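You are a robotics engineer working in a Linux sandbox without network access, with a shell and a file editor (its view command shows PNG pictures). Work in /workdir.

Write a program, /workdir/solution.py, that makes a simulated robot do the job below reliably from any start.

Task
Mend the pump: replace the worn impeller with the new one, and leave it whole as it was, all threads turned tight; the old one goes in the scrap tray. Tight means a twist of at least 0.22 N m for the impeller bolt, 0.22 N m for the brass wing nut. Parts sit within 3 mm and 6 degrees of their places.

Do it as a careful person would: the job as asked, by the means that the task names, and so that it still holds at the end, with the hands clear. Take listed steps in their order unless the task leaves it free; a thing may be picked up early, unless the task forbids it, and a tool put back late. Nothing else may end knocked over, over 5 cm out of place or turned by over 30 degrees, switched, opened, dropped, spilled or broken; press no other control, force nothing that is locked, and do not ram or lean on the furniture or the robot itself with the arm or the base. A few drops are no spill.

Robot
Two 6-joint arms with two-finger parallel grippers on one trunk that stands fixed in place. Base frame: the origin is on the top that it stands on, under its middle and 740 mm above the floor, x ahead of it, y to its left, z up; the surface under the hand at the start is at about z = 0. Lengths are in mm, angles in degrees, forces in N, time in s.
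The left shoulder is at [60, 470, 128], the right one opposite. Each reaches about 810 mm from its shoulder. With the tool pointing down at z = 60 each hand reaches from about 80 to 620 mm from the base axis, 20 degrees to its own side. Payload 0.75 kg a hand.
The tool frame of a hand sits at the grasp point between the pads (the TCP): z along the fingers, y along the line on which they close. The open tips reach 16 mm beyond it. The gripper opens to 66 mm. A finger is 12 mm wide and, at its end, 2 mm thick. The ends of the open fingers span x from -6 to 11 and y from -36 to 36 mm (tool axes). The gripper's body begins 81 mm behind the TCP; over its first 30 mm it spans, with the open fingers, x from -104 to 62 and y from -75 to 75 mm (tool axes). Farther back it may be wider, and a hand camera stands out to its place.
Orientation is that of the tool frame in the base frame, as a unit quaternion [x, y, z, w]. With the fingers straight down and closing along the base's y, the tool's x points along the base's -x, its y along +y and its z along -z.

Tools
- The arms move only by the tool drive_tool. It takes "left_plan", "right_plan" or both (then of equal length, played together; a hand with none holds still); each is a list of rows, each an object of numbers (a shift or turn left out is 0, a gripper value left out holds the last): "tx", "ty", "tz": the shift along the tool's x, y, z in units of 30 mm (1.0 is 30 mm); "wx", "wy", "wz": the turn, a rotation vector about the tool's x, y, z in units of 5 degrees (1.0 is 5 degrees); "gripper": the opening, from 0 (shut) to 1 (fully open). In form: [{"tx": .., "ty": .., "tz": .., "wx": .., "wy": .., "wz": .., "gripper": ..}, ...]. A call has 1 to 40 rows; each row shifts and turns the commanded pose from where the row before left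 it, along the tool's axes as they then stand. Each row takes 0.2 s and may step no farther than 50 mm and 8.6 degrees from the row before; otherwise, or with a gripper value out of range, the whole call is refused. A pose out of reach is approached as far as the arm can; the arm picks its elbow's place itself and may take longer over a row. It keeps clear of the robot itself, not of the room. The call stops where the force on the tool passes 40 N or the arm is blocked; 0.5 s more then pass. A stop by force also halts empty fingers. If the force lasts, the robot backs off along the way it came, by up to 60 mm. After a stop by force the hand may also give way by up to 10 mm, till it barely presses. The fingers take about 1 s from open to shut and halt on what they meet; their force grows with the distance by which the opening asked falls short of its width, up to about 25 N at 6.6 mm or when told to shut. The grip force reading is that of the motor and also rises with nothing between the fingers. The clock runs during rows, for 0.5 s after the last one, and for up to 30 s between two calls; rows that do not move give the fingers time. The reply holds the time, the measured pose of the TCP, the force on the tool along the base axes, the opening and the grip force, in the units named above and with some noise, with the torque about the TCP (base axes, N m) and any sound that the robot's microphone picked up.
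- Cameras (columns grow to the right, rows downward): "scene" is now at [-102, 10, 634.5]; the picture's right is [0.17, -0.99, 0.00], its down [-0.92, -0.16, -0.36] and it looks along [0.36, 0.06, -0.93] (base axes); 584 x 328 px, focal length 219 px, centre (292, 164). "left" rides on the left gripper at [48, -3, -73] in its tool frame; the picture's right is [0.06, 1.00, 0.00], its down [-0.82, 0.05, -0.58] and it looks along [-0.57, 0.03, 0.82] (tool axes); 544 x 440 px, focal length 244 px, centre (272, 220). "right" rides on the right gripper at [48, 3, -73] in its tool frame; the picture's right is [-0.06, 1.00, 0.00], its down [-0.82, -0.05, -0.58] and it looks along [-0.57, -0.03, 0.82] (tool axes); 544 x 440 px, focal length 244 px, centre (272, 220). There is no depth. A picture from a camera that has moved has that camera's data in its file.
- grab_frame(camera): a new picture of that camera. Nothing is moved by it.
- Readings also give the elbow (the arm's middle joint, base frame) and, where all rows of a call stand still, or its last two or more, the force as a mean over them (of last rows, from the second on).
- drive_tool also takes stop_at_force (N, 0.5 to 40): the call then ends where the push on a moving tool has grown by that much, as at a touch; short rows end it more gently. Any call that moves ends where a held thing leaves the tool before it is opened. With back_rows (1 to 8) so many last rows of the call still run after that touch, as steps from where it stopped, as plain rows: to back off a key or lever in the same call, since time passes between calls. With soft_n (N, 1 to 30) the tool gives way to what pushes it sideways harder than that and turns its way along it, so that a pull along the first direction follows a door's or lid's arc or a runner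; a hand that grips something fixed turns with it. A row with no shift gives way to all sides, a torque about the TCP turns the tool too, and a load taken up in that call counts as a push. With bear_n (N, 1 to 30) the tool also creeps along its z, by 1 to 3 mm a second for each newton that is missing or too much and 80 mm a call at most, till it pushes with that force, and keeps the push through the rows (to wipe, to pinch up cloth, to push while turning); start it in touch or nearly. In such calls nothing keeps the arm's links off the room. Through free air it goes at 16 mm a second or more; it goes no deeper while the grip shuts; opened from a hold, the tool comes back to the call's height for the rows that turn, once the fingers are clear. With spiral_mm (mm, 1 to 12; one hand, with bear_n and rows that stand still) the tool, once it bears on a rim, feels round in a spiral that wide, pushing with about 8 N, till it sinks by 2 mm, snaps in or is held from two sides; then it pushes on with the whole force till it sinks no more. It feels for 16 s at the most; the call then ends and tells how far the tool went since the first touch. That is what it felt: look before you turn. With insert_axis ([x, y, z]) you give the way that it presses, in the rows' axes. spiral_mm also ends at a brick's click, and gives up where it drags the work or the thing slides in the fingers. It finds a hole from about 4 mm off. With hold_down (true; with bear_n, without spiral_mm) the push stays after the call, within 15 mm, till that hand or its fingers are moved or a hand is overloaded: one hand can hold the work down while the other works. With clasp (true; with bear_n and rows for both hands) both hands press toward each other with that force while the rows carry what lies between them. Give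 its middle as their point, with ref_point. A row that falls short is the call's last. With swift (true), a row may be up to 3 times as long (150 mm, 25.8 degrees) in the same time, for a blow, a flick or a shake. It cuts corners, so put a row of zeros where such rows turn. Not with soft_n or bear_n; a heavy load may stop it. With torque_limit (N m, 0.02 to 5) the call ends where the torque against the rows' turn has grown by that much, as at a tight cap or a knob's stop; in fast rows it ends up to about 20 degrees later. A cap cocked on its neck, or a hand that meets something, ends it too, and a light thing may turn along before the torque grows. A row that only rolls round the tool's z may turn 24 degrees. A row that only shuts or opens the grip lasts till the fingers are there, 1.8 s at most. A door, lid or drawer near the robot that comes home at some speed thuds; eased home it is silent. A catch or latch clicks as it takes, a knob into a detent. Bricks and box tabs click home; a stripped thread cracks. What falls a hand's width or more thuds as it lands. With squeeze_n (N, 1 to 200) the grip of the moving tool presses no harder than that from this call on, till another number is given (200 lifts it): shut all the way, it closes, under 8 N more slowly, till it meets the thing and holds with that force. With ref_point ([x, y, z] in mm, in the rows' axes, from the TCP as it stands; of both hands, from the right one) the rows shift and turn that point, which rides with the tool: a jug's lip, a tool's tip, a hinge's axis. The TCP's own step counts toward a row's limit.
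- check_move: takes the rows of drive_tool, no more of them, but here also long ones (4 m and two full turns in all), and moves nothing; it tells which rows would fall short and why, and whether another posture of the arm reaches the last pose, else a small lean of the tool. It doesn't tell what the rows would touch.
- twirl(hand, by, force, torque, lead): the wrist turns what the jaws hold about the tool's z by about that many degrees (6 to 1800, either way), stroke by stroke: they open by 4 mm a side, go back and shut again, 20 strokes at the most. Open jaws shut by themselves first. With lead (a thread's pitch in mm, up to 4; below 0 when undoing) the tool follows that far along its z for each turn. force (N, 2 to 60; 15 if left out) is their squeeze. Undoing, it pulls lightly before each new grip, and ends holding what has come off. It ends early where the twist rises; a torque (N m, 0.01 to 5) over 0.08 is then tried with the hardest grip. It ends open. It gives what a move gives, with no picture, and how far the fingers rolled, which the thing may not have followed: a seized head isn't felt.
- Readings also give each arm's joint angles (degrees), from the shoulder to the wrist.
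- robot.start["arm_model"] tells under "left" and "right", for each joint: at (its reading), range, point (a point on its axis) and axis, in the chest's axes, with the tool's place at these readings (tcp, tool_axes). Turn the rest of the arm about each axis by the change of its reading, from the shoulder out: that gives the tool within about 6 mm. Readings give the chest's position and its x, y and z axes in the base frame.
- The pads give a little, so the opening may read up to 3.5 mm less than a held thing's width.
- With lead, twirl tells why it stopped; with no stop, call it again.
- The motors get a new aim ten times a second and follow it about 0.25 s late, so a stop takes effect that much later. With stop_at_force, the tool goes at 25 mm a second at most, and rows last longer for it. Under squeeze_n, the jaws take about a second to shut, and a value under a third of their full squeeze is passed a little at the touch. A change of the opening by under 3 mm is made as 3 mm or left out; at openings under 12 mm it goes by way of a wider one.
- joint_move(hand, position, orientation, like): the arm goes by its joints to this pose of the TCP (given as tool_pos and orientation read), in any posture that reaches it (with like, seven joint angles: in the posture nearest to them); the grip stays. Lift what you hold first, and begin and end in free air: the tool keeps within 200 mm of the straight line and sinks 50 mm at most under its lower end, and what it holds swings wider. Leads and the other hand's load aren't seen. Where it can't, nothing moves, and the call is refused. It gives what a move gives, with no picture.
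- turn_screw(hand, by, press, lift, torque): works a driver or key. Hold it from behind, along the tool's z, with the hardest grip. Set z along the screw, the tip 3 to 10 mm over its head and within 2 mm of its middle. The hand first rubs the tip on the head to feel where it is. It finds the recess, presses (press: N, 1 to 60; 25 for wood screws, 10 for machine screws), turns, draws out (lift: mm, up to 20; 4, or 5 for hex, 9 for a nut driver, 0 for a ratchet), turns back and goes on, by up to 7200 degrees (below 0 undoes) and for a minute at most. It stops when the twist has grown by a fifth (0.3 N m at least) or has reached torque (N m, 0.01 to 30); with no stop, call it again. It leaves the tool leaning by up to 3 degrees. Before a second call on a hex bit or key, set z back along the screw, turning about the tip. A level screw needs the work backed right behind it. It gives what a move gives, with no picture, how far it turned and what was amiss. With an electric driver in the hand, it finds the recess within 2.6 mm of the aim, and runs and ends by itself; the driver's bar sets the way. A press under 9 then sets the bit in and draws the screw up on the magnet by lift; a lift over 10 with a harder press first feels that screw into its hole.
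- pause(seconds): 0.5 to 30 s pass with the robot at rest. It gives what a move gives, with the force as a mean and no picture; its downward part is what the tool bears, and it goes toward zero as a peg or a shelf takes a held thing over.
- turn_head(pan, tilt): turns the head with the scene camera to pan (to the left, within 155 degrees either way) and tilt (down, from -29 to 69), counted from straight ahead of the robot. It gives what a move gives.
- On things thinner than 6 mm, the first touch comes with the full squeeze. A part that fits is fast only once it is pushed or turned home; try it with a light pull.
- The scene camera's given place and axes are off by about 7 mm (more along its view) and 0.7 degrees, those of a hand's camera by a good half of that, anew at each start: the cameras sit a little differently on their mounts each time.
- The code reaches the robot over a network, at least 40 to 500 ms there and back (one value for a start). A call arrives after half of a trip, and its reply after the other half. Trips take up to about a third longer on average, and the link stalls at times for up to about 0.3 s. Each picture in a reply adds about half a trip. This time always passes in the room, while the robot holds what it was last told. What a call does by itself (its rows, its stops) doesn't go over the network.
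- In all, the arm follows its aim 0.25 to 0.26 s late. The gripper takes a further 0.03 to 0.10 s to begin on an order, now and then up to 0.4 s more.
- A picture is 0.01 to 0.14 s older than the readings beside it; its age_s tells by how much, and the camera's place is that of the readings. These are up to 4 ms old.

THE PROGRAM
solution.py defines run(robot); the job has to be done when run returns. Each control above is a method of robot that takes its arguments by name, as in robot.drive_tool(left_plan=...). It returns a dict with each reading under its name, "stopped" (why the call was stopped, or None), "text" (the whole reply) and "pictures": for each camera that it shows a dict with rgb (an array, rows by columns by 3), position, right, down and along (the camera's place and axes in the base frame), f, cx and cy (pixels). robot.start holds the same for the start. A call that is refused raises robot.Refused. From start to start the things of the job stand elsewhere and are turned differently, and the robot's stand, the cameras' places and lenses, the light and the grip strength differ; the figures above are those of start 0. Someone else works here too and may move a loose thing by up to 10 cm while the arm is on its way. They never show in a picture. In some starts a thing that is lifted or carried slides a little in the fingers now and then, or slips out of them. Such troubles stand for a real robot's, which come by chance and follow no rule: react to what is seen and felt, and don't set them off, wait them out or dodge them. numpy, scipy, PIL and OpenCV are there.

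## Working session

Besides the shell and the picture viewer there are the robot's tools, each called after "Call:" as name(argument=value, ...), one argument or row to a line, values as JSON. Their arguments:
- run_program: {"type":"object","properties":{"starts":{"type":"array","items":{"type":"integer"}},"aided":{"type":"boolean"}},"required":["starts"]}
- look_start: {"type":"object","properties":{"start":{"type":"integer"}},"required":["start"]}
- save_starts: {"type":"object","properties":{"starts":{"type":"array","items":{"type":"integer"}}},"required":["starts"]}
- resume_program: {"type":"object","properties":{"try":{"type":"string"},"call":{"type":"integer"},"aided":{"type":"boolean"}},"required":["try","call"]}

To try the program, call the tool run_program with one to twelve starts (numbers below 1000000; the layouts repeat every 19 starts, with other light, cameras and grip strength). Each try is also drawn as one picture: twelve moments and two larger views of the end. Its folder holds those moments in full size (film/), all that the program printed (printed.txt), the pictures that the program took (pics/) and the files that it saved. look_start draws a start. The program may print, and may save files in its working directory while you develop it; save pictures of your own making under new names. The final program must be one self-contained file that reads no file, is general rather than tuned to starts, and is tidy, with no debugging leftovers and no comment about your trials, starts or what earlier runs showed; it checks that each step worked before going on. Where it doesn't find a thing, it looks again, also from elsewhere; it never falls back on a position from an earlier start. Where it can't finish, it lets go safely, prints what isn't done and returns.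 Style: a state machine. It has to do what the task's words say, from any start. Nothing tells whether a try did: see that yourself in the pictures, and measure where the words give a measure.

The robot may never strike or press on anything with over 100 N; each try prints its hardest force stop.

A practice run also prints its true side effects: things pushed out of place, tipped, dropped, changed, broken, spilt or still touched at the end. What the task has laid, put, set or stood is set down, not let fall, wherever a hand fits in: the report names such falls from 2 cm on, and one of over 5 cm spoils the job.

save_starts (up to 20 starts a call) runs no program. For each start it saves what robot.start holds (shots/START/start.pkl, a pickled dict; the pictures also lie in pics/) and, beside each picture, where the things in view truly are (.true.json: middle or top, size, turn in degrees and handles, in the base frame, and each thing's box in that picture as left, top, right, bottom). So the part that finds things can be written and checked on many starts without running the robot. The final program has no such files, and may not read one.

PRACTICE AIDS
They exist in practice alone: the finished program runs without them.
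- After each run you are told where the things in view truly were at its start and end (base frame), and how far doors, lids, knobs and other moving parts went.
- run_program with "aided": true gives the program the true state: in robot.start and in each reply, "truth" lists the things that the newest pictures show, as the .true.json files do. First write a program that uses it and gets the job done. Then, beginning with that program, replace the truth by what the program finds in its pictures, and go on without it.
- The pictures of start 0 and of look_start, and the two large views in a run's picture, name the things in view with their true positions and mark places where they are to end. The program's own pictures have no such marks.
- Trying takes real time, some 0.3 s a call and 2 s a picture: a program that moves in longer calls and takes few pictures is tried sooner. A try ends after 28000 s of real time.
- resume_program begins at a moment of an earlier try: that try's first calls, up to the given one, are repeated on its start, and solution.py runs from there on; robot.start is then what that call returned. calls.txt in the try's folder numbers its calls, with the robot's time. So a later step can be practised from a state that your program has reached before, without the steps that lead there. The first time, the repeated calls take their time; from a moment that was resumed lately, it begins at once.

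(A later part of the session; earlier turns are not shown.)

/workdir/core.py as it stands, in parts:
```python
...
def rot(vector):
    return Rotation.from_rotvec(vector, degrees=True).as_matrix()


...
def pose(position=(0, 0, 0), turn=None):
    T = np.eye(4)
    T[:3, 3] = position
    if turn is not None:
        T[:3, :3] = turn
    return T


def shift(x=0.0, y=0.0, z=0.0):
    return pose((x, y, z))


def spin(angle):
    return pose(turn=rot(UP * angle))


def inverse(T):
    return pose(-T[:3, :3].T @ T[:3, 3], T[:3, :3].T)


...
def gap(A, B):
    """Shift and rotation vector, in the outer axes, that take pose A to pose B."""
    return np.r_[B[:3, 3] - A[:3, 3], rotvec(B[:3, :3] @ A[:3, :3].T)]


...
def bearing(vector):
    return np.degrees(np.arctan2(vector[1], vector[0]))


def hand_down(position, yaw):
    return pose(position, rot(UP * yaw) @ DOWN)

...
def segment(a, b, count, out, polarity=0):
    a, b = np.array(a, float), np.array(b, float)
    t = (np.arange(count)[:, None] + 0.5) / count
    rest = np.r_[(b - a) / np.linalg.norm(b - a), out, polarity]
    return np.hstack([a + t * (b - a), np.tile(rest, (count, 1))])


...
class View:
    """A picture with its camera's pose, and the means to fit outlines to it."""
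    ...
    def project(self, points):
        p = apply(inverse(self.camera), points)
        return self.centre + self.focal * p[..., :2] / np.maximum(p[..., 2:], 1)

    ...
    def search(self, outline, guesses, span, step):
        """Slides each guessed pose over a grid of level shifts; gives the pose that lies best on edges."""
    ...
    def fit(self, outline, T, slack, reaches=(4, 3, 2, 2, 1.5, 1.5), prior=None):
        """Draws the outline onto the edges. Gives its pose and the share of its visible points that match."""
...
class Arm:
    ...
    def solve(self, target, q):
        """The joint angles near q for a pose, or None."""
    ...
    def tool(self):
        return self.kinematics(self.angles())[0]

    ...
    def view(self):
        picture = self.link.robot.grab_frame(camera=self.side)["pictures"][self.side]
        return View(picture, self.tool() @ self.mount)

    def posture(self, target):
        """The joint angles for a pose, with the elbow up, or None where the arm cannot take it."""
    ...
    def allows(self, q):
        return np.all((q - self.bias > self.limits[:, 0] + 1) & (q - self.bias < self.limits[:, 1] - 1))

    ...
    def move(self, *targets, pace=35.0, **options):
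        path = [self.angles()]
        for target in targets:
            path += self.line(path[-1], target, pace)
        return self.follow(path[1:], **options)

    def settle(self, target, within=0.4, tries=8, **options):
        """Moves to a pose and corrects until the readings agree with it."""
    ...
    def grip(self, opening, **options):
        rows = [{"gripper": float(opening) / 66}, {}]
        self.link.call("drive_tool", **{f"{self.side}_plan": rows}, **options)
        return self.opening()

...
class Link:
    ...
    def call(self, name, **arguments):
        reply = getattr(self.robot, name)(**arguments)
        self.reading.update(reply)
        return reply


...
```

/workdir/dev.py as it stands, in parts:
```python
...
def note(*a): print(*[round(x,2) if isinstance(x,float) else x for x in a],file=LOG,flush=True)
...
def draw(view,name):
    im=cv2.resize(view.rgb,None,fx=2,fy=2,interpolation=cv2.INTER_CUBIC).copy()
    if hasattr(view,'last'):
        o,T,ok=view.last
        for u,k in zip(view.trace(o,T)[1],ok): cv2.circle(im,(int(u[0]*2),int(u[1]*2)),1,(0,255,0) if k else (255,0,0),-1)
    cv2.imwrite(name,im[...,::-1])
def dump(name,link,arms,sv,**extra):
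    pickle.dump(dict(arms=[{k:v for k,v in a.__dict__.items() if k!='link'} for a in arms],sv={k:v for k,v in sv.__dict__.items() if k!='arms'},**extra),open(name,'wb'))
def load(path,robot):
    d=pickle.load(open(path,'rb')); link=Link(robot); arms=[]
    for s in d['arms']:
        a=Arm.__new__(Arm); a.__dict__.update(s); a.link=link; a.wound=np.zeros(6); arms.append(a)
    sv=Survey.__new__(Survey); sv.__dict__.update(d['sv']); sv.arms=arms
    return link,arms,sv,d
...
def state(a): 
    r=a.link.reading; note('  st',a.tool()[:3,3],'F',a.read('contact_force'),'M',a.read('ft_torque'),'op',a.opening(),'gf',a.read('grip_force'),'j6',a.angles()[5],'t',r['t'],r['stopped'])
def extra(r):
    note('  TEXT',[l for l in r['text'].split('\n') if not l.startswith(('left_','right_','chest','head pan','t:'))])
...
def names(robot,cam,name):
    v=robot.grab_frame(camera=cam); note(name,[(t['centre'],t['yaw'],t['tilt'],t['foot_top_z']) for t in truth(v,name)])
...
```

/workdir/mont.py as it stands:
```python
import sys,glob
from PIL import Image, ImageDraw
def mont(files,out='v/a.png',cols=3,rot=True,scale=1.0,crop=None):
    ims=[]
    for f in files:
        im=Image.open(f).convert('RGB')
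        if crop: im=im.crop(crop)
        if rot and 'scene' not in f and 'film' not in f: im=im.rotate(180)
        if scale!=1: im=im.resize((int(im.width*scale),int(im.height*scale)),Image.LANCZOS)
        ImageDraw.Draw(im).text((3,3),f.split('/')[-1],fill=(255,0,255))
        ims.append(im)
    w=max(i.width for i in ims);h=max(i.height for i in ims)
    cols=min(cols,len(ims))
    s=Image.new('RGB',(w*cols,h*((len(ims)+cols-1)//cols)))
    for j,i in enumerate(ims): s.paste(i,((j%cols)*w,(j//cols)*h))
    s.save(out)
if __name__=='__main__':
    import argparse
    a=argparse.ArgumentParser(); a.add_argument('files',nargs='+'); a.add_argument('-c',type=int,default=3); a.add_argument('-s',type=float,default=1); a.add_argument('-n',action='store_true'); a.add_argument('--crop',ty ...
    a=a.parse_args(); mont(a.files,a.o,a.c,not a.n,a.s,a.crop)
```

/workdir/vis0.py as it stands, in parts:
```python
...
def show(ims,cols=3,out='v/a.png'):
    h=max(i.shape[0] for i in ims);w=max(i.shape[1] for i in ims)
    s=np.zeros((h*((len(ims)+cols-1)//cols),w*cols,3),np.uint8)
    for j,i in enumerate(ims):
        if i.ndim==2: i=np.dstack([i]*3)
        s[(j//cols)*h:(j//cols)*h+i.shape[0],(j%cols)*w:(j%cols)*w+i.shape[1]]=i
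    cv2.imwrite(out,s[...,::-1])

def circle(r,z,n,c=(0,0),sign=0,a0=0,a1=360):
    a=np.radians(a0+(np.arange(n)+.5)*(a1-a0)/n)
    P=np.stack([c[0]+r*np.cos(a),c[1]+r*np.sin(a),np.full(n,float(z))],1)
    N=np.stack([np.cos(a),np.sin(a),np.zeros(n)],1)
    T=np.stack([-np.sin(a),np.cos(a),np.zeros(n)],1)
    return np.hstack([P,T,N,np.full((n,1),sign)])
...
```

View /workdir/v/a.png

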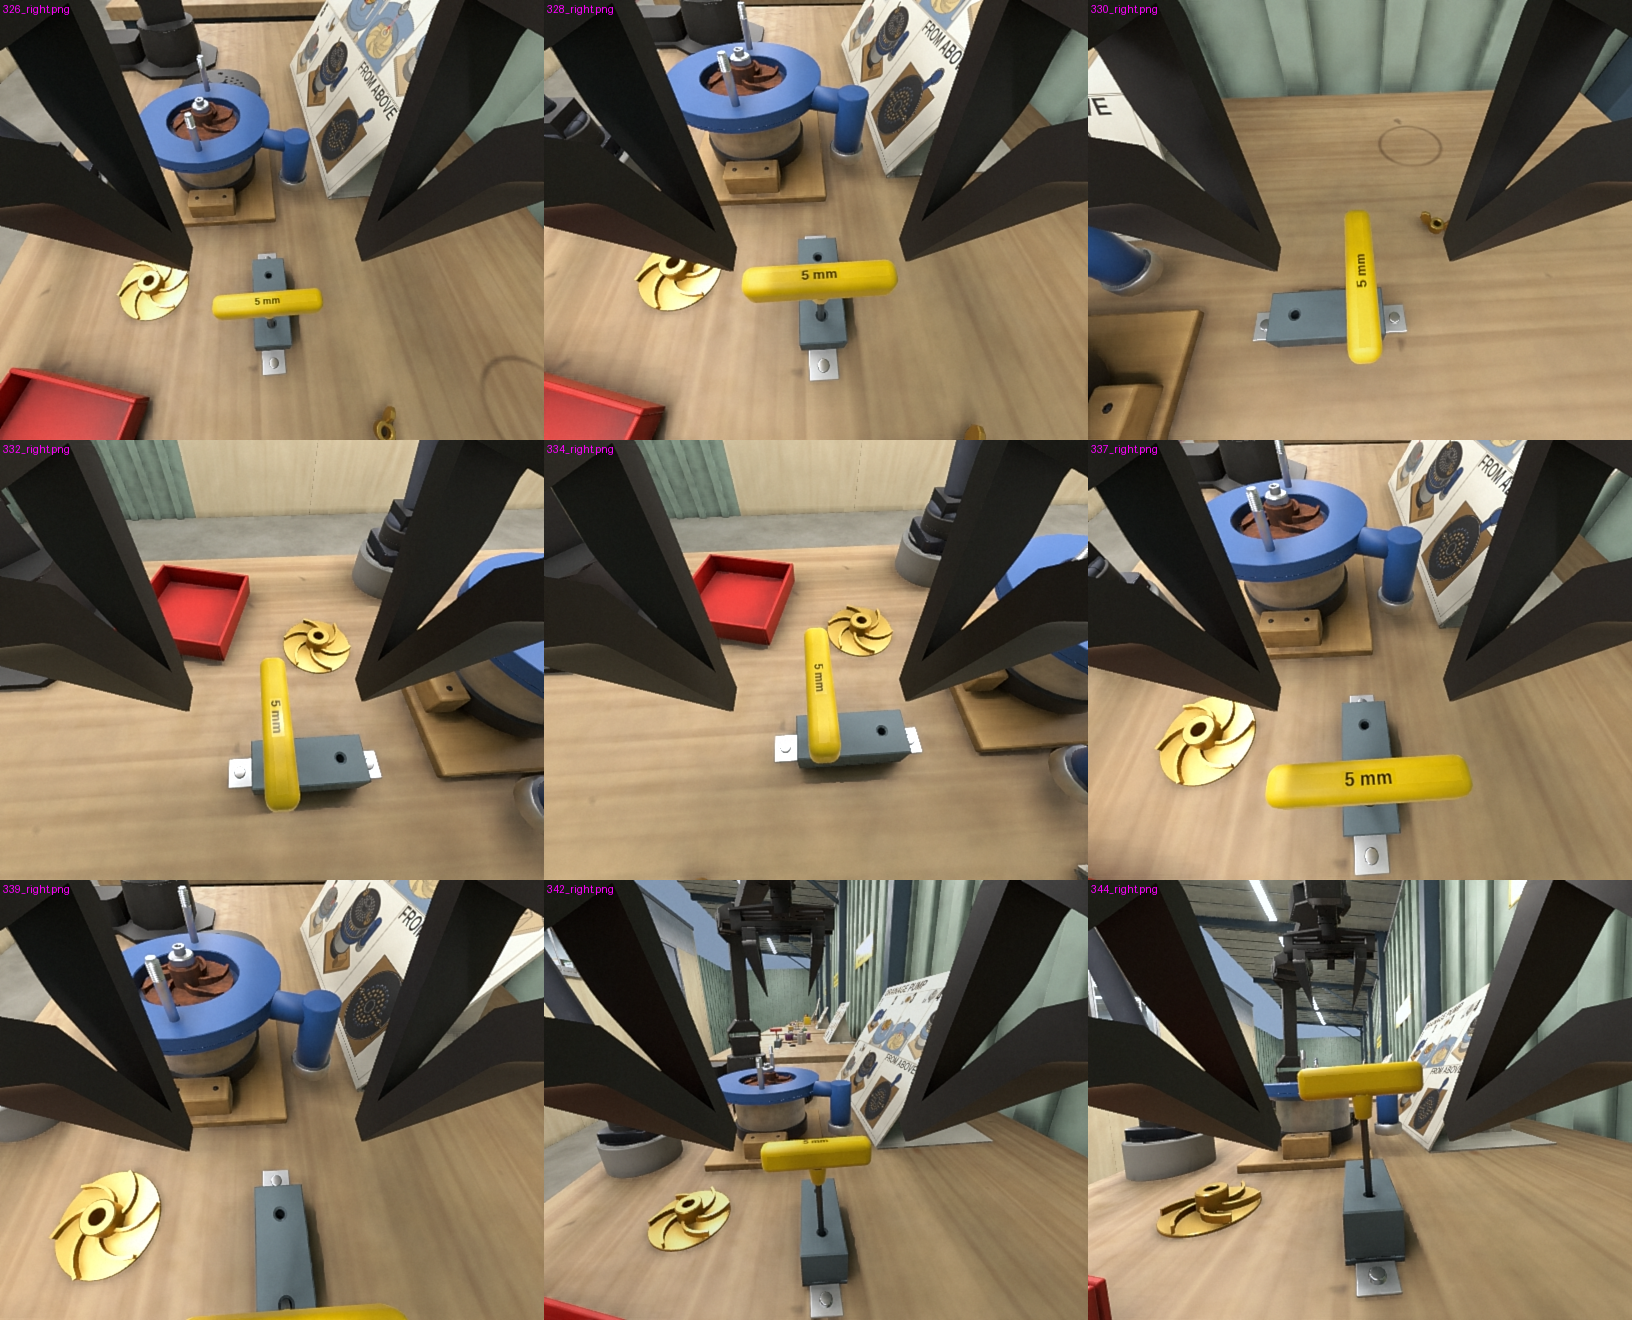

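```bash
cd /workdir && cat > t20.py <<'EOF'
from dev import *
link,(L,R),sv,d=load('/workdir/runs/012_start14/state.pkl',type('r',(),{'start':{}})())
R.bias[:]=0
def lean(p,yaw,th): return hand_down(p,yaw)@pose(turn=rot([0,-th,0]))
print(lean([0,0,0],0,25))
for pump in ((140,100),(190,100),(190,50),(190,0)):
    az=bearing(np.array([*pump,0])-R.shoulder)
    for th in (20,25,30,35,40):
        p=[*pump,240]; q0=R.posture(lean(p,az,th)); out=[]
        if q0 is None: print(pump,th,None); continue
        for s in (1,-1):
            q=q0
            for a in range(5,181,5):
                q1=R.solve(lean(p,az+s*a,th),q)
                if q1 is None or not R.allows(q1) or q1[2]>140: break
                q=q1
            out.append((a-5,q.round()))
        print(pump,th,q0.round(),out[0])
EOF
OMP_NUM_THREADS=1 python t20.py; python mont.py runs/013_start14/pics/329_left.png -s 4 --crop 180 60 380 220
```

```text
[[-0.91  0.    0.42  0.  ]
 [ 0.    1.    0.    0.  ]
 [-0.42  0.   -0.91  0.  ]
 [ 0.    0.    0.    1.  ]]
(140, 100) 20 [82. 35. 38. -0. 87. -0.] (40, array([ 77.,  45.,  19.,  14., 101., -40.]))
(140, 100) 25 [82. 29. 50. -0. 76. -0.] (50, array([ 75.,  43.,  25.,  21.,  97., -52.]))
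(140, 100) 30 [82. 24. 59. -0. 67. -0.] (60, array([ 73.,  46.,  20.,  28., 101., -61.]))
(140, 100) 35 [82. 21. 66. -0. 58. -0.] (65, array([ 71.,  47.,  21.,  34., 101., -66.]))
(140, 100) 40 [82. 18. 73. -0. 49. -0.] (65, array([ 69.,  42.,  32.,  39.,  95., -70.]))
(190, 100) 20 [77. 39. 31. -0. 90. -0.] (30, array([ 73.,  49.,  12.,  11., 102., -30.]))
(190, 100) 25 [77. 32. 45. -0. 78. -0.] (45, array([ 71.,  45.,  20.,  19.,  98., -46.]))
(190, 100) 30 [77. 27. 55. -0. 68. -0.] (55, array([ 68.,  47.,  18.,  27.,  99., -56.]))
(190, 100) 35 [77. 23. 63. -0. 59. -0.] (60, array([ 67.,  46.,  22.,  33.,  97., -62.]))
(190, 100) 40 [77. 19. 70. -0. 50. -0.] (65, array([ 65.,  48.,  20.,  39.,  99., -67.]))
(190, 50) 20 [76. 23. 58. -0. 79. -0.] (75, array([ 69.,  43.,  24.,  21., 109., -75.]))
(190, 50) 25 [76. 19. 66. -0. 70. -0.] (80, array([ 67.,  45.,  21.,  27., 111., -79.]))
(190, 50) 30 [76. 15. 73. -0. 62. -0.] (80, array([ 65.,  42.,  27.,  32., 108., -80.]))
(190, 50) 35 [76. 12. 79. -0. 54. -0.] (85, array([ 64.,  48.,  19.,  38., 113., -82.]))
(190, 50) 40 [76. 10. 85. -0. 46. -0.] (85, array([ 62.,  46.,  25.,  43., 110., -84.]))
(190, 0) 20 [75. 12. 75. -0. 74. -0.] (115, array([  68.,   41.,   27.,   20.,  121., -113.]))
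(190, 0) 25 [75.  9. 81. -0. 66. -0.] (110, array([  66.,   41.,   28.,   25.,  121., -108.]))
(190, 0) 30 [75.  5. 86. -0. 59. -0.] (110, array([  64.,   44.,   25.,   31.,  124., -105.]))
(190, 0) 35 [75.  3. 91. -0. 51. -0.] (105, array([  62.,   41.,   32.,   36.,  120., -102.]))
(190, 0) 40 [75.  0. 96. -0. 43. -0.] (105, array([  61.,   43.,   30.,   41.,  121., -101.]))
```

View /workdir/runs/013_start14/fit.png

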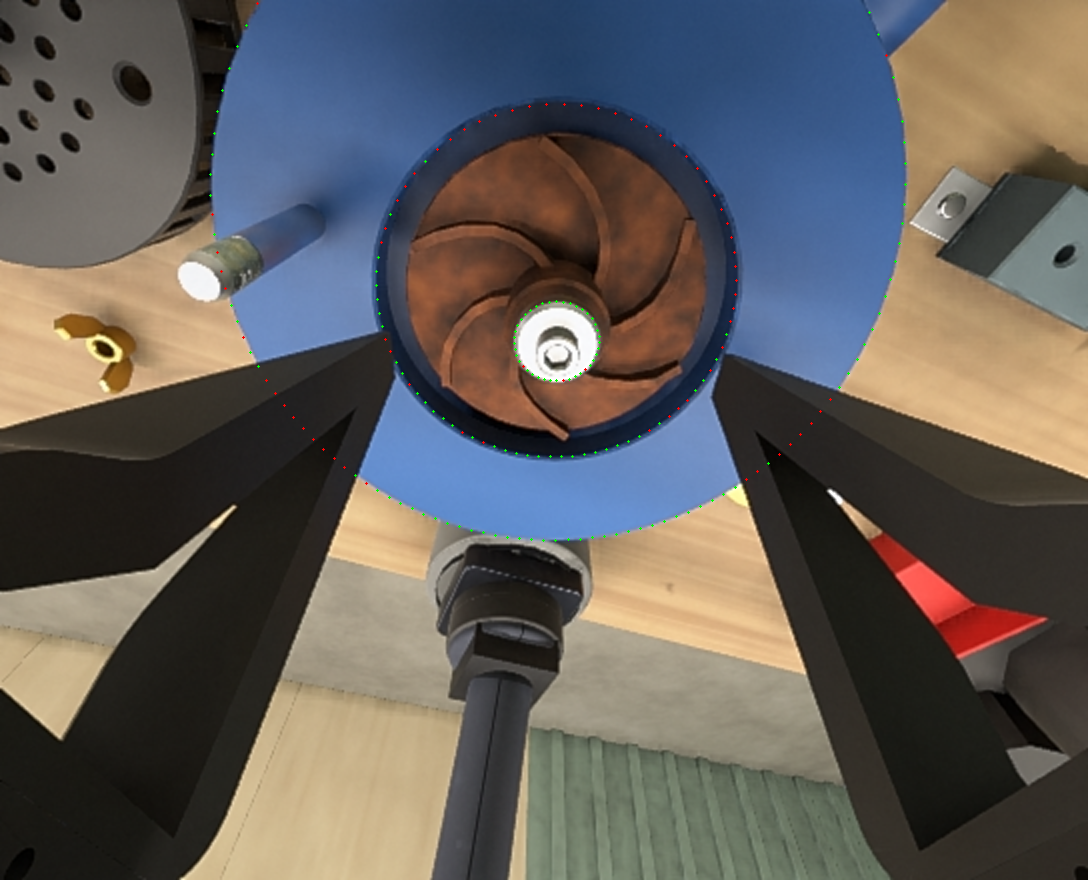

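```bash
cd /workdir
cat > solution.py <<'EOF'
import sys; sys.path.insert(0,'/workdir')
from dev import *
def lean(p,yaw,th): return hand_down(p,yaw)@pose(turn=rot([0,-th,0]))
def run(robot):
    link,(L,R),sv,d=load('/workdir/runs/012_start14/state.pkl',robot); a=R
    shots=[]
    def shot(a):
        v=a.view(); shots.append((v.rgb,v.camera,v.focal,v.centre,a.tool())); 
    k=np.array([259,-186,111.0])
    a.move(lean(k+(0,0,90),0,30),rest=2); shot(a)
    a.move(lean(k+(0,0,45),0,30),rest=2); shot(a)
    a.settle(lean(k,0,30),.7); shot(a); state(a)
    a.grip(0); state(a); shot(a)
    for z in (20,40,60,150):
        a.move(lean(k+(0,0,z),0,30),pace=8,rest=2); state(a)
    shot(a); names(robot,'right','yellow hex key')
    c=sv.pump[:3,3]; az=bearing(c-a.shoulder)
    L.move(lean(c+(0,130,110),-90,0)); L.move(lean(c+(0,70,40),-90,30),rest=2)
    a.move(lean(k+(0,0,190),az,30)); a.move(lean([c[0],c[1],300],az,30),rest=2); shot(a); shot(L)
    a.settle(lean([c[0],c[1],250],az,30),.7); shot(a); shot(L)
    names(robot,'right','yellow hex key')
    dump('state.pkl',link,[L,R],sv,shots=shots)
EOF
```

```text
(no output)
```

Call:
resume_program(
  try="012_start14",
  call=277,
  aided=true,
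)

```text
start 14: the program ran to its end; ended at 490 s after 35 calls; force stops 0; side effects: pump key is still touched; pump key does not stay where it was left; picture: runs/015_start14/film.png
truly, at the start (base frame, mm): new impeller middle [122.0, -127.0, 10.0], turned -100.0 degrees; pump strainer middle [190.0, 50.0, 134.0], turned -90.0 degrees; brass wing nut middle [190.0, 112.0, 154.0], turned -90.0 degrees; brass wing nut middle [190.0, -12.0, 154.0], turned -90.0 degrees; worn impeller middle [190.0, 50.0, 108.0], turned -90.0 degrees; scrap tray top [63.0, -282.0, 4.0], turned 75.0 degrees; yellow hex key middle [259.0, -186.0, 62.0], turned 0.0 degrees; leaflet middle [446.0, 203.0, 133.0], turned -88.0 degrees; scrap tray middle [63.0, -282.0, 15.0], turned -105.0 degrees
truly, at the end (base frame, mm): new impeller middle [122.0, -127.0, 10.0], turned -100.0 degrees; pump strainer middle [185.0, 257.0, 26.0], turned -90.0 degrees; impeller bolt middle [190.0, 50.0, 120.0], turned -90.0 degrees; brass wing nut middle [58.0, 232.0, 12.0], turned -148.0 degrees; brass wing nut middle [354.0, -276.0, 12.0], turned -113.0 degrees; worn impeller middle [190.0, 50.0, 108.0], turned -90.0 degrees; scrap tray top [63.0, -282.0, 4.0], turned 75.0 degrees; yellow hex key middle [190.0, 53.0, 198.0], turned 76.0 degrees; leaflet middle [446.0, 203.0, 133.0], turned -88.0 degrees; scrap tray middle [63.0, -282.0, 15.0], turned -105.0 degrees
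```

```bash
cd /workdir && cat runs/015_start14/log.txt; python mont.py $(ls runs/015_start14/pics/*.png | tail -11 | sed -n '1,5p;7,10p') -c 3
```

```text
    settle 5 [ 0.54 -0.1   0.08  0.04  0.12  0.28]
  st [ 258.46 -185.9   110.92] F [ 4.4 12.9 -0.3] M [-0.21  0.09 -0.17] op 65.6 gf 0.0 j6 90.22 t 458.2 None
  st [ 258.33 -185.91  111.06] F [3.9 9.  0.1] M [-0.14 -0.15 -0.1 ] op 13.9 gf 32.9 j6 89.85 t 460.3 None
  st [ 259.21 -186.42  130.49] F [-0.1  0.8 -8.5] M [ 0.2  -0.02  0.16] op 13.9 gf 33.5 j6 87.3 t 462.3 None
  st [ 259.77 -186.43  150.75] F [ 0.7 -0.2 -8.7] M [ 0.23 -0.11  0.18] op 13.9 gf 33.0 j6 84.62 t 464.0 None
  st [ 258.07 -185.97  171.04] F [-0.1  0.7 -8.7] M [ 0.21 -0.13  0.08] op 13.9 gf 32.7 j6 81.74 t 465.7 None
  st [ 255.83 -184.7   261.06] F [ 1.4  0.6 -9. ] M [ 0.26 -0.17  0.11] op 13.9 gf 32.9 j6 73.5 t 469.2 None
yellow hex key [([256.0, -184.0, 212.0], 0.0, 2, [153.0, 272.0])]
    settle 7 [-0.15  0.63  1.77  0.34  0.07  0.13]
yellow hex key [([190.0, 53.0, 198.0], 76.0, 2, [139.0, 257.0])]
```

View /workdir/v/a.png

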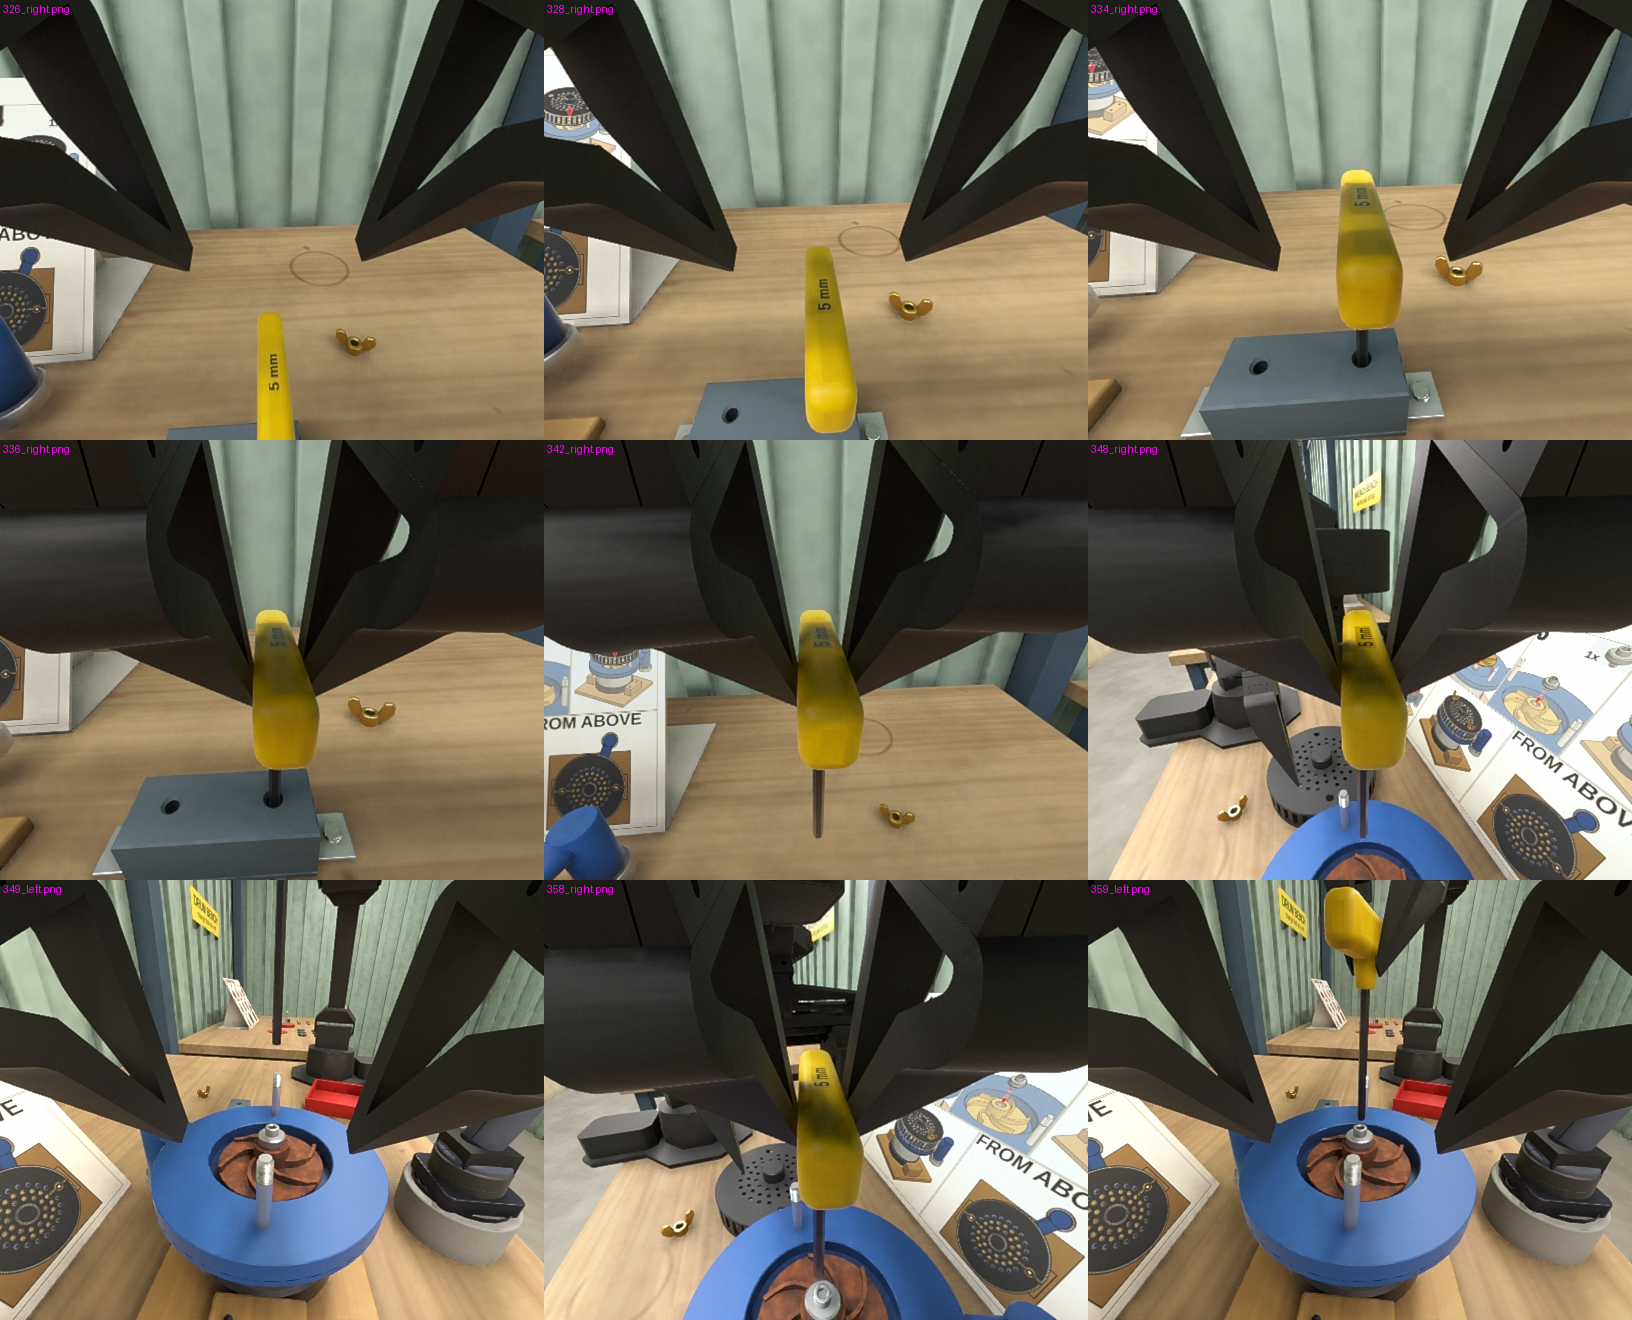

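```bash
cd /workdir && python - <<'EOF'
from vis0 import *
import glob
def z(f,x,y,w=60,h=50,s=5):
    im=cv2.imread(f)[...,::-1][::-1,::-1]
    return cv2.resize(np.ascontiguousarray(im[y-h:y+h,x-w:x+w]),None,fx=s,fy=s,interpolation=cv2.INTER_CUBIC)
p='runs/015_start14/pics/'
show([z(p+'342_right.png',275,380),z(p+'358_right.png',275,390),z(p+'359_left.png',272,250),z(p+'336_right.png',275,360),z('runs/013_start14/pics/329_left.png',265,265,30,25,10),z(p+'359_left.png',272,70)])
EOF
```

```text
(no output)
```

View /workdir/v/a.png

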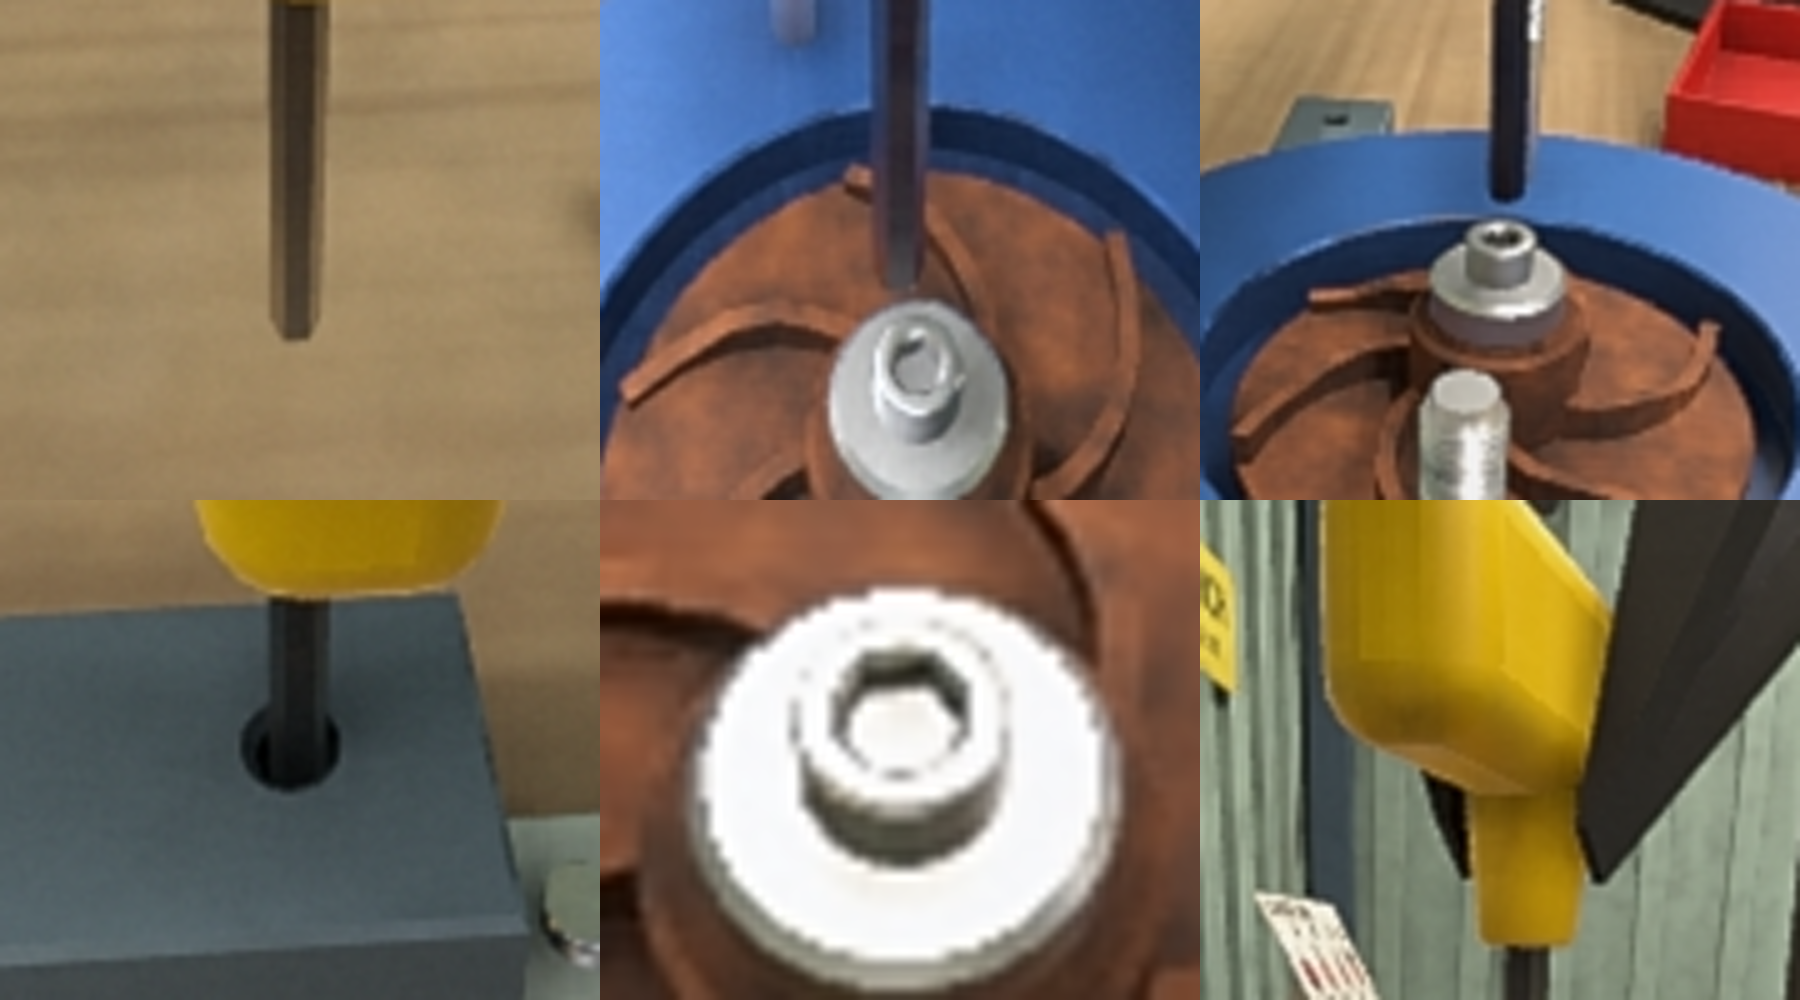

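```bash
cd /workdir && cat > t21.py <<'EOF'
from dev import *
import vis0
d=pickle.load(open('runs/015_start14/state.pkl','rb'))
def V(s): return View(dict(rgb=s[0],f=s[2],cx=s[3][0],cy=s[3][1]),s[1])
S=d['shots']
SHAFT=np.vstack([segment((0,s*2.89,50),(0,s*2.89,2),20,(0,s,0),1) for s in (1,-1)]+[segment((-2.5,-1.2,0),(-2.5,1.2,0),6,(0,0,-1),1)])
v=V(S[4]); tool=S[4][4]
K=tool@inverse(hand_down([0,0,108],0)@pose(turn=rot([0,-30,0])))
print(K)
T=v.search(SHAFT,[K],6,.4); print(gap(K,T))
T,s=v.fit(SHAFT,T,[5,5,.1,1,1,.1]); print(gap(K,T),s); draw(v,'v/b.png')
rel=inverse(tool)@T
print(S[7][4]@rel)
H=np.vstack([circle(84,0,120),circle(46.4,0,80),circle(10,16,40)])
for i in (7,8):
    v=V(S[i]); P=d['sv']['pump']@shift(z=-34); T=v.search(H,[P],6,.5); T,s=v.fit(H,T,[5,5,1,.5,.5,.5]); print(s,gap(P,T),T[:3,3]); draw(v,f'v/c{i}.png')
    print(v.project((S[7][4]@rel)[:3,3]))
print(S[8][4][:3,3])
vis0.show([cv2.imread(f)[...,::-1] for f in ('v/c7.png','v/c8.png')])
EOF
OMP_NUM_THREADS=1 python t21.py
```

```text
[[   1.     -0.     -0.    256.15]
 [   0.      1.      0.   -185.13]
 [   0.     -0.      1.    153.06]
 [   0.      0.      0.      1.  ]]
[5.6 2.4 0.  0.  0.  0. ]
[ 5.51  2.87 -0.    1.76  0.    0.  ] 0.8913043478260869
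[[  0.25  -0.97   0.03 191.3 ]
 [  0.97   0.25  -0.    55.99]
 [ -0.01   0.03   1.   140.19]
 [  0.     0.     0.     1.  ]]
0.8333333333333334 [-0.79 -0.16 -1.24 -0.09  0.19  0.  ] [191.6   51.05 106.9 ]
[269.68  46.86]
0.7458333333333333 [ 0.29 -0.17 -1.    0.23 -0.43 -0.  ] [192.67  51.04 107.14]
[270.28 200.49]
[192.19 125.24 183.69]
```

View /workdir/v/a.png

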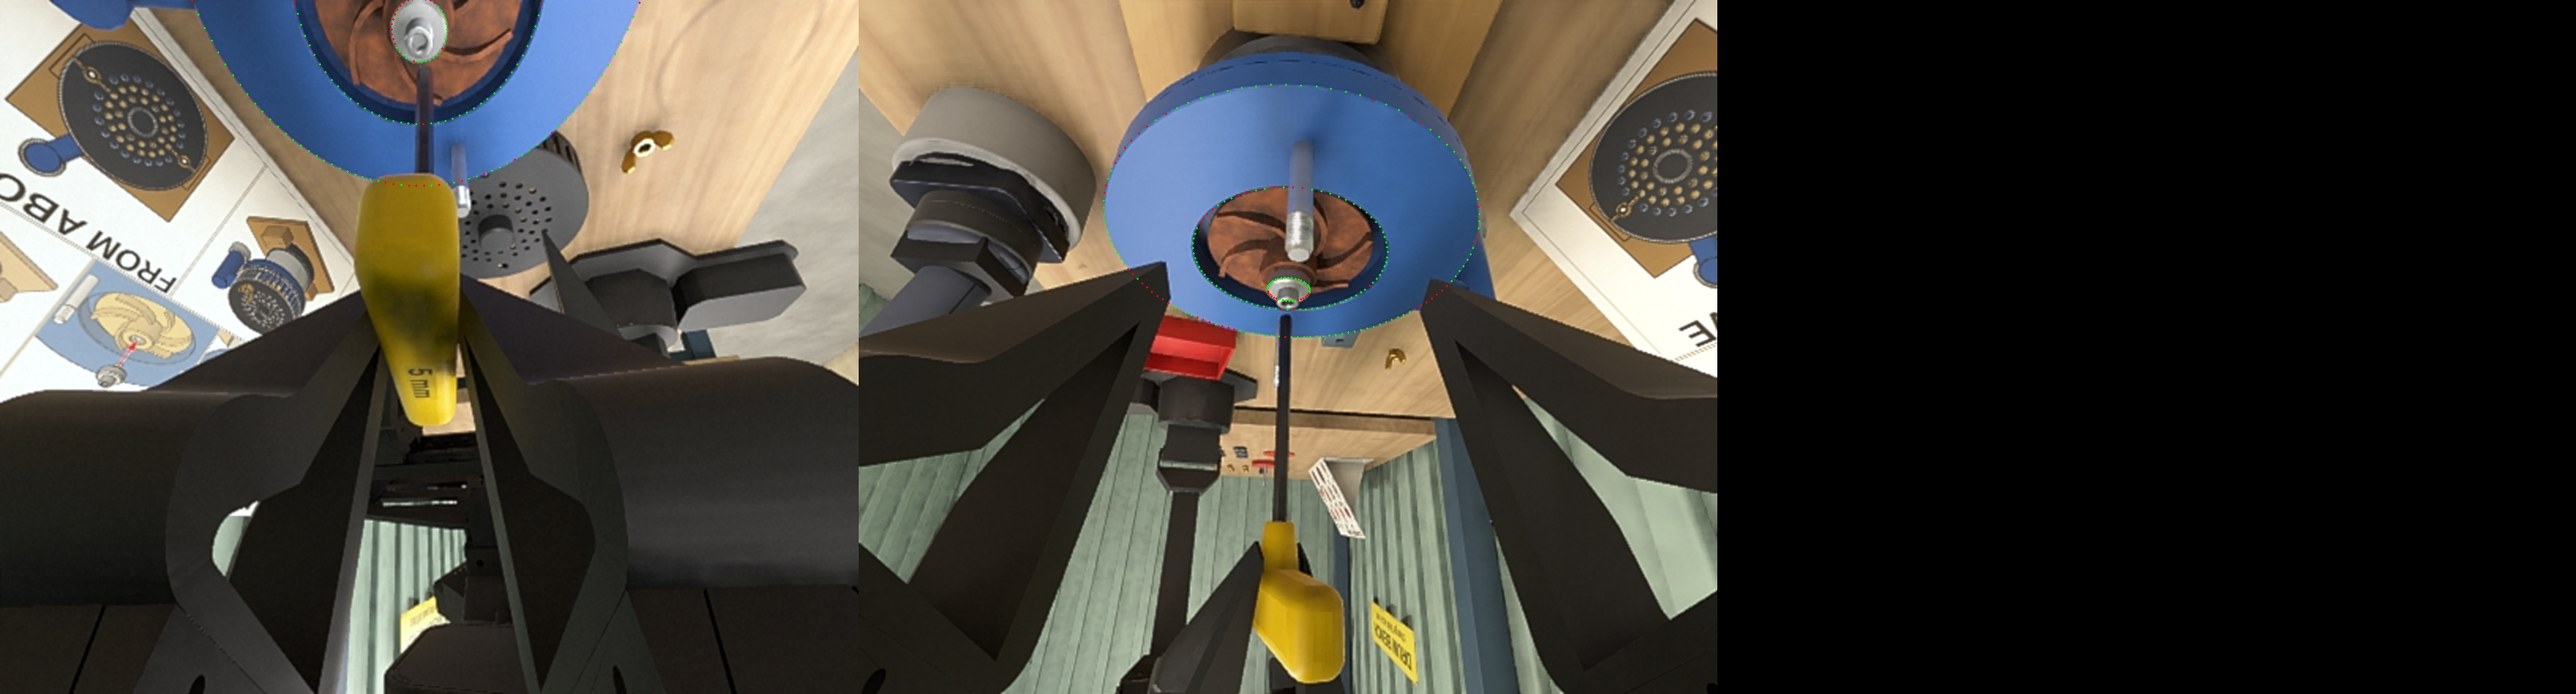

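```bash
cd /workdir && tail -2 runs/015_start14/calls.txt && cat > solution.py <<'EOF'
import sys; sys.path.insert(0,'/workdir')
from dev import *
SHAFT=np.vstack([segment((0,s*2.89,50),(0,s*2.89,2),20,(0,s,0),1) for s in (1,-1)]+[segment((-2.5,-1.2,0),(-2.5,1.2,0),6,(0,0,-1),1)])
H=np.vstack([circle(84,0,120),circle(46.4,0,80),circle(10,16,40)])
def V(s): return View(dict(rgb=s[0],f=s[2],cx=s[3][0],cy=s[3][1]),s[1])
def run(robot):
    link,(L,R),sv,d=load('/workdir/runs/015_start14/state.pkl',robot); a=R
    S=d['shots']; v=V(S[4]); tool=S[4][4]
    K=tool@inverse(hand_down([0,0,108],0)@pose(turn=rot([0,-30,0])))
    T=v.search(SHAFT,[K],6,.4); T,s=v.fit(SHAFT,T,[5,5,.1,1,1,.1])
    tip=(inverse(tool)@T)[:3,3]; z=-tip/np.linalg.norm(tip); x=np.cross([0,1,0],z); x/=np.linalg.norm(x)
    rel=pose(tip,np.array([x,np.cross(z,x),z]).T); note(rel)
    def at(p,yaw): return pose(p)@spin(yaw)@inverse(rel)
    def st():
        K=a.tool()@rel; note(' tip',K[:3,3]-c,K[:3,2]*57.3,bearing(K[:3,0])); state(a)
    def both():
        v=robot.grab_frame(camera='left'); note([(t['name'],t['centre'],t['yaw'],t['tilt'],t['foot_top_z']) for t in v['truth'] if t['name'] in('yellow hex key','impeller bolt','worn impeller')])
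    c=sv.pump[:3,3]-[0,0,11]
    a.settle(at(c+[0,0,8],60),1,tries=3)
    v=a.view(); P=sv.pump@shift(z=-34); T=v.search(H,[P],6,.5); T,s=v.fit(H,T,[5,5,1,.5,.5,.5]); c=T[:3,3]+[0,0,23]; note(s,c)
    for k in range(4):
        a.move(at(c+[0,0,3],60),rest=1); st()
    both()
    dump('state.pkl',link,[L,R],sv,rel=rel,c=c)
    r=link.call('drive_tool',right_plan=[{}]*10,bear_n=4,insert_axis=list(map(float,-z))); a.wound[:]=0; extra(r); st(); both(); a.view()
EOF
```

```text
311 489.8 s grab_frame
312 490.0 s grab_frame
```

Call:
resume_program(
  try="015_start14",
  call=312,
  aided=true,
)

```text
start 14: the program ran to its end; ended at 502 s after 12 calls; force stops 0; side effects: pump key is still touched; picture: runs/016_start14/film.png
truly, at the start (base frame, mm): new impeller middle [122.0, -127.0, 10.0], turned -100.0 degrees; pump strainer middle [190.0, 50.0, 134.0], turned -90.0 degrees; brass wing nut middle [190.0, 112.0, 154.0], turned -90.0 degrees; brass wing nut middle [190.0, -12.0, 154.0], turned -90.0 degrees; worn impeller middle [190.0, 50.0, 108.0], turned -90.0 degrees; scrap tray top [63.0, -282.0, 4.0], turned 75.0 degrees; yellow hex key middle [259.0, -186.0, 62.0], turned 0.0 degrees; leaflet middle [446.0, 203.0, 133.0], turned -88.0 degrees; scrap tray middle [63.0, -282.0, 15.0], turned -105.0 degrees
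truly, at the end (base frame, mm): new impeller middle [122.0, -127.0, 10.0], turned -100.0 degrees; pump strainer middle [185.0, 257.0, 26.0], turned -90.0 degrees; impeller bolt middle [190.0, 50.0, 120.0], turned -90.0 degrees; brass wing nut middle [58.0, 232.0, 12.0], turned -148.0 degrees; brass wing nut middle [354.0, -276.0, 12.0], turned -113.0 degrees; worn impeller middle [190.0, 50.0, 108.0], turned -90.0 degrees; scrap tray top [63.0, -282.0, 4.0], turned 75.0 degrees; yellow hex key middle [192.0, 53.0, 189.0], turned 60.0 degrees; leaflet middle [446.0, 203.0, 133.0], turned -88.0 degrees; scrap tray middle [63.0, -282.0, 15.0], turned -105.0 degrees
```

```bash
cd /workdir && cat runs/016_start14/log.txt; cat runs/016_start14/calls.txt | tail -12; cat > zz.py <<'EOF'
from vis0 import *
import glob,sys
def z(f,x,y,w=50,h=40,s=4):
    im=cv2.imread(f)[...,::-1][::-1,::-1]
    o=cv2.resize(np.ascontiguousarray(im[max(y-h,0):y+h,x-w:x+w]),None,fx=s,fy=s,interpolation=cv2.INTER_CUBIC)
    cv2.putText(o,f.split('/')[-1],(3,14),0,.5,(255,0,255)); return o
show([z(f,*((275,395) if 'right' in f else (272,250))) for f in sys.argv[1:]],4)
EOF
python zz.py $(ls runs/016_start14/pics/*.png | tail -4)
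```

```text
[[-0.89 -0.01 -0.45 49.22]
 [ 0.    1.   -0.03  2.84]
 [ 0.46 -0.02 -0.89 96.3 ]
 [ 0.    0.    0.    1.  ]]
    settle 2 [ 0.47  1.04 -0.73  0.04 -0.06 -0.26]
0.76 [191.7   50.64 129.65]
 tip [-0.14  1.82  4.47] [ 0.18 -0.44 57.3 ] 60.24
  st [191.9   51.62 242.3 ] F [ 4.6 20.2  6.4] M [-0.28  0.1  -0.03] op 13.9 gf 32.0 j6 20.23 t 495.0 None
 tip [ 0.51 -0.37  4.18] [-0.28 -0.02 57.3 ] 59.85
  st [191.69  50.23 242.02] F [1.7 9.8 1.1] M [0.25 0.01 0.04] op 13.9 gf 32.6 j6 20.82 t 496.1 None
 tip [-1.62 -1.53  2.1 ] [ 0.44  0.18 57.3 ] 59.81
  st [190.92  49.44 239.94] F [-0.4  3.   2.8] M [-0.15 -0.03 -0.04] op 13.9 gf 32.9 j6 20.71 t 497.2 None
 tip [ 1.2  -0.81  4.1 ] [-0.05  0.   57.3 ] 59.72
  st [192.8   49.84 241.94] F [ -3.3 -17.4  -8.9] M [0.14 0.05 0.01] op 13.9 gf 32.8 j6 20.73 t 498.3 None
[('impeller bolt', [190.0, 50.0, 120.0], -90.0, 0, [109.0, 131.0]), ('worn impeller', [190.0, 50.0, 108.0], -90.0, 0, [98.0, 118.0]), ('yellow hex key', [191.0, 50.0, 192.0], 60.0, 1, [133.0, 251.0])]
  TEXT ["right joints allow a turn about the tool's z of: [150.0, -190.0]"]
 tip [3.14 5.11 0.95] [-0.68 -1.4  57.28] 59.97
  st [193.55  53.1  238.74] F [ 2.1 14.8 16.4] M [-0.39  0.2   0.  ] op 13.9 gf 32.5 j6 21.1 t 501.2 None
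[('impeller bolt', [190.0, 50.0, 120.0], -90.0, 0, [109.0, 131.0]), ('worn impeller', [190.0, 50.0, 108.0], -90.0, 0, [98.0, 118.0]), ('yellow hex key', [192.0, 53.0, 189.0], 60.0, 2, [130.0, 248.0])]
313 491.9 s drive_tool
314 492.7 s drive_tool
315 493.6 s drive_tool
316 493.8 s grab_frame
317 495.0 s drive_tool
318 496.1 s drive_tool
319 497.2 s drive_tool
320 498.3 s drive_tool
321 498.5 s grab_frame
322 501.2 s drive_tool
323 501.4 s grab_frame
324 501.7 s grab_frame
```

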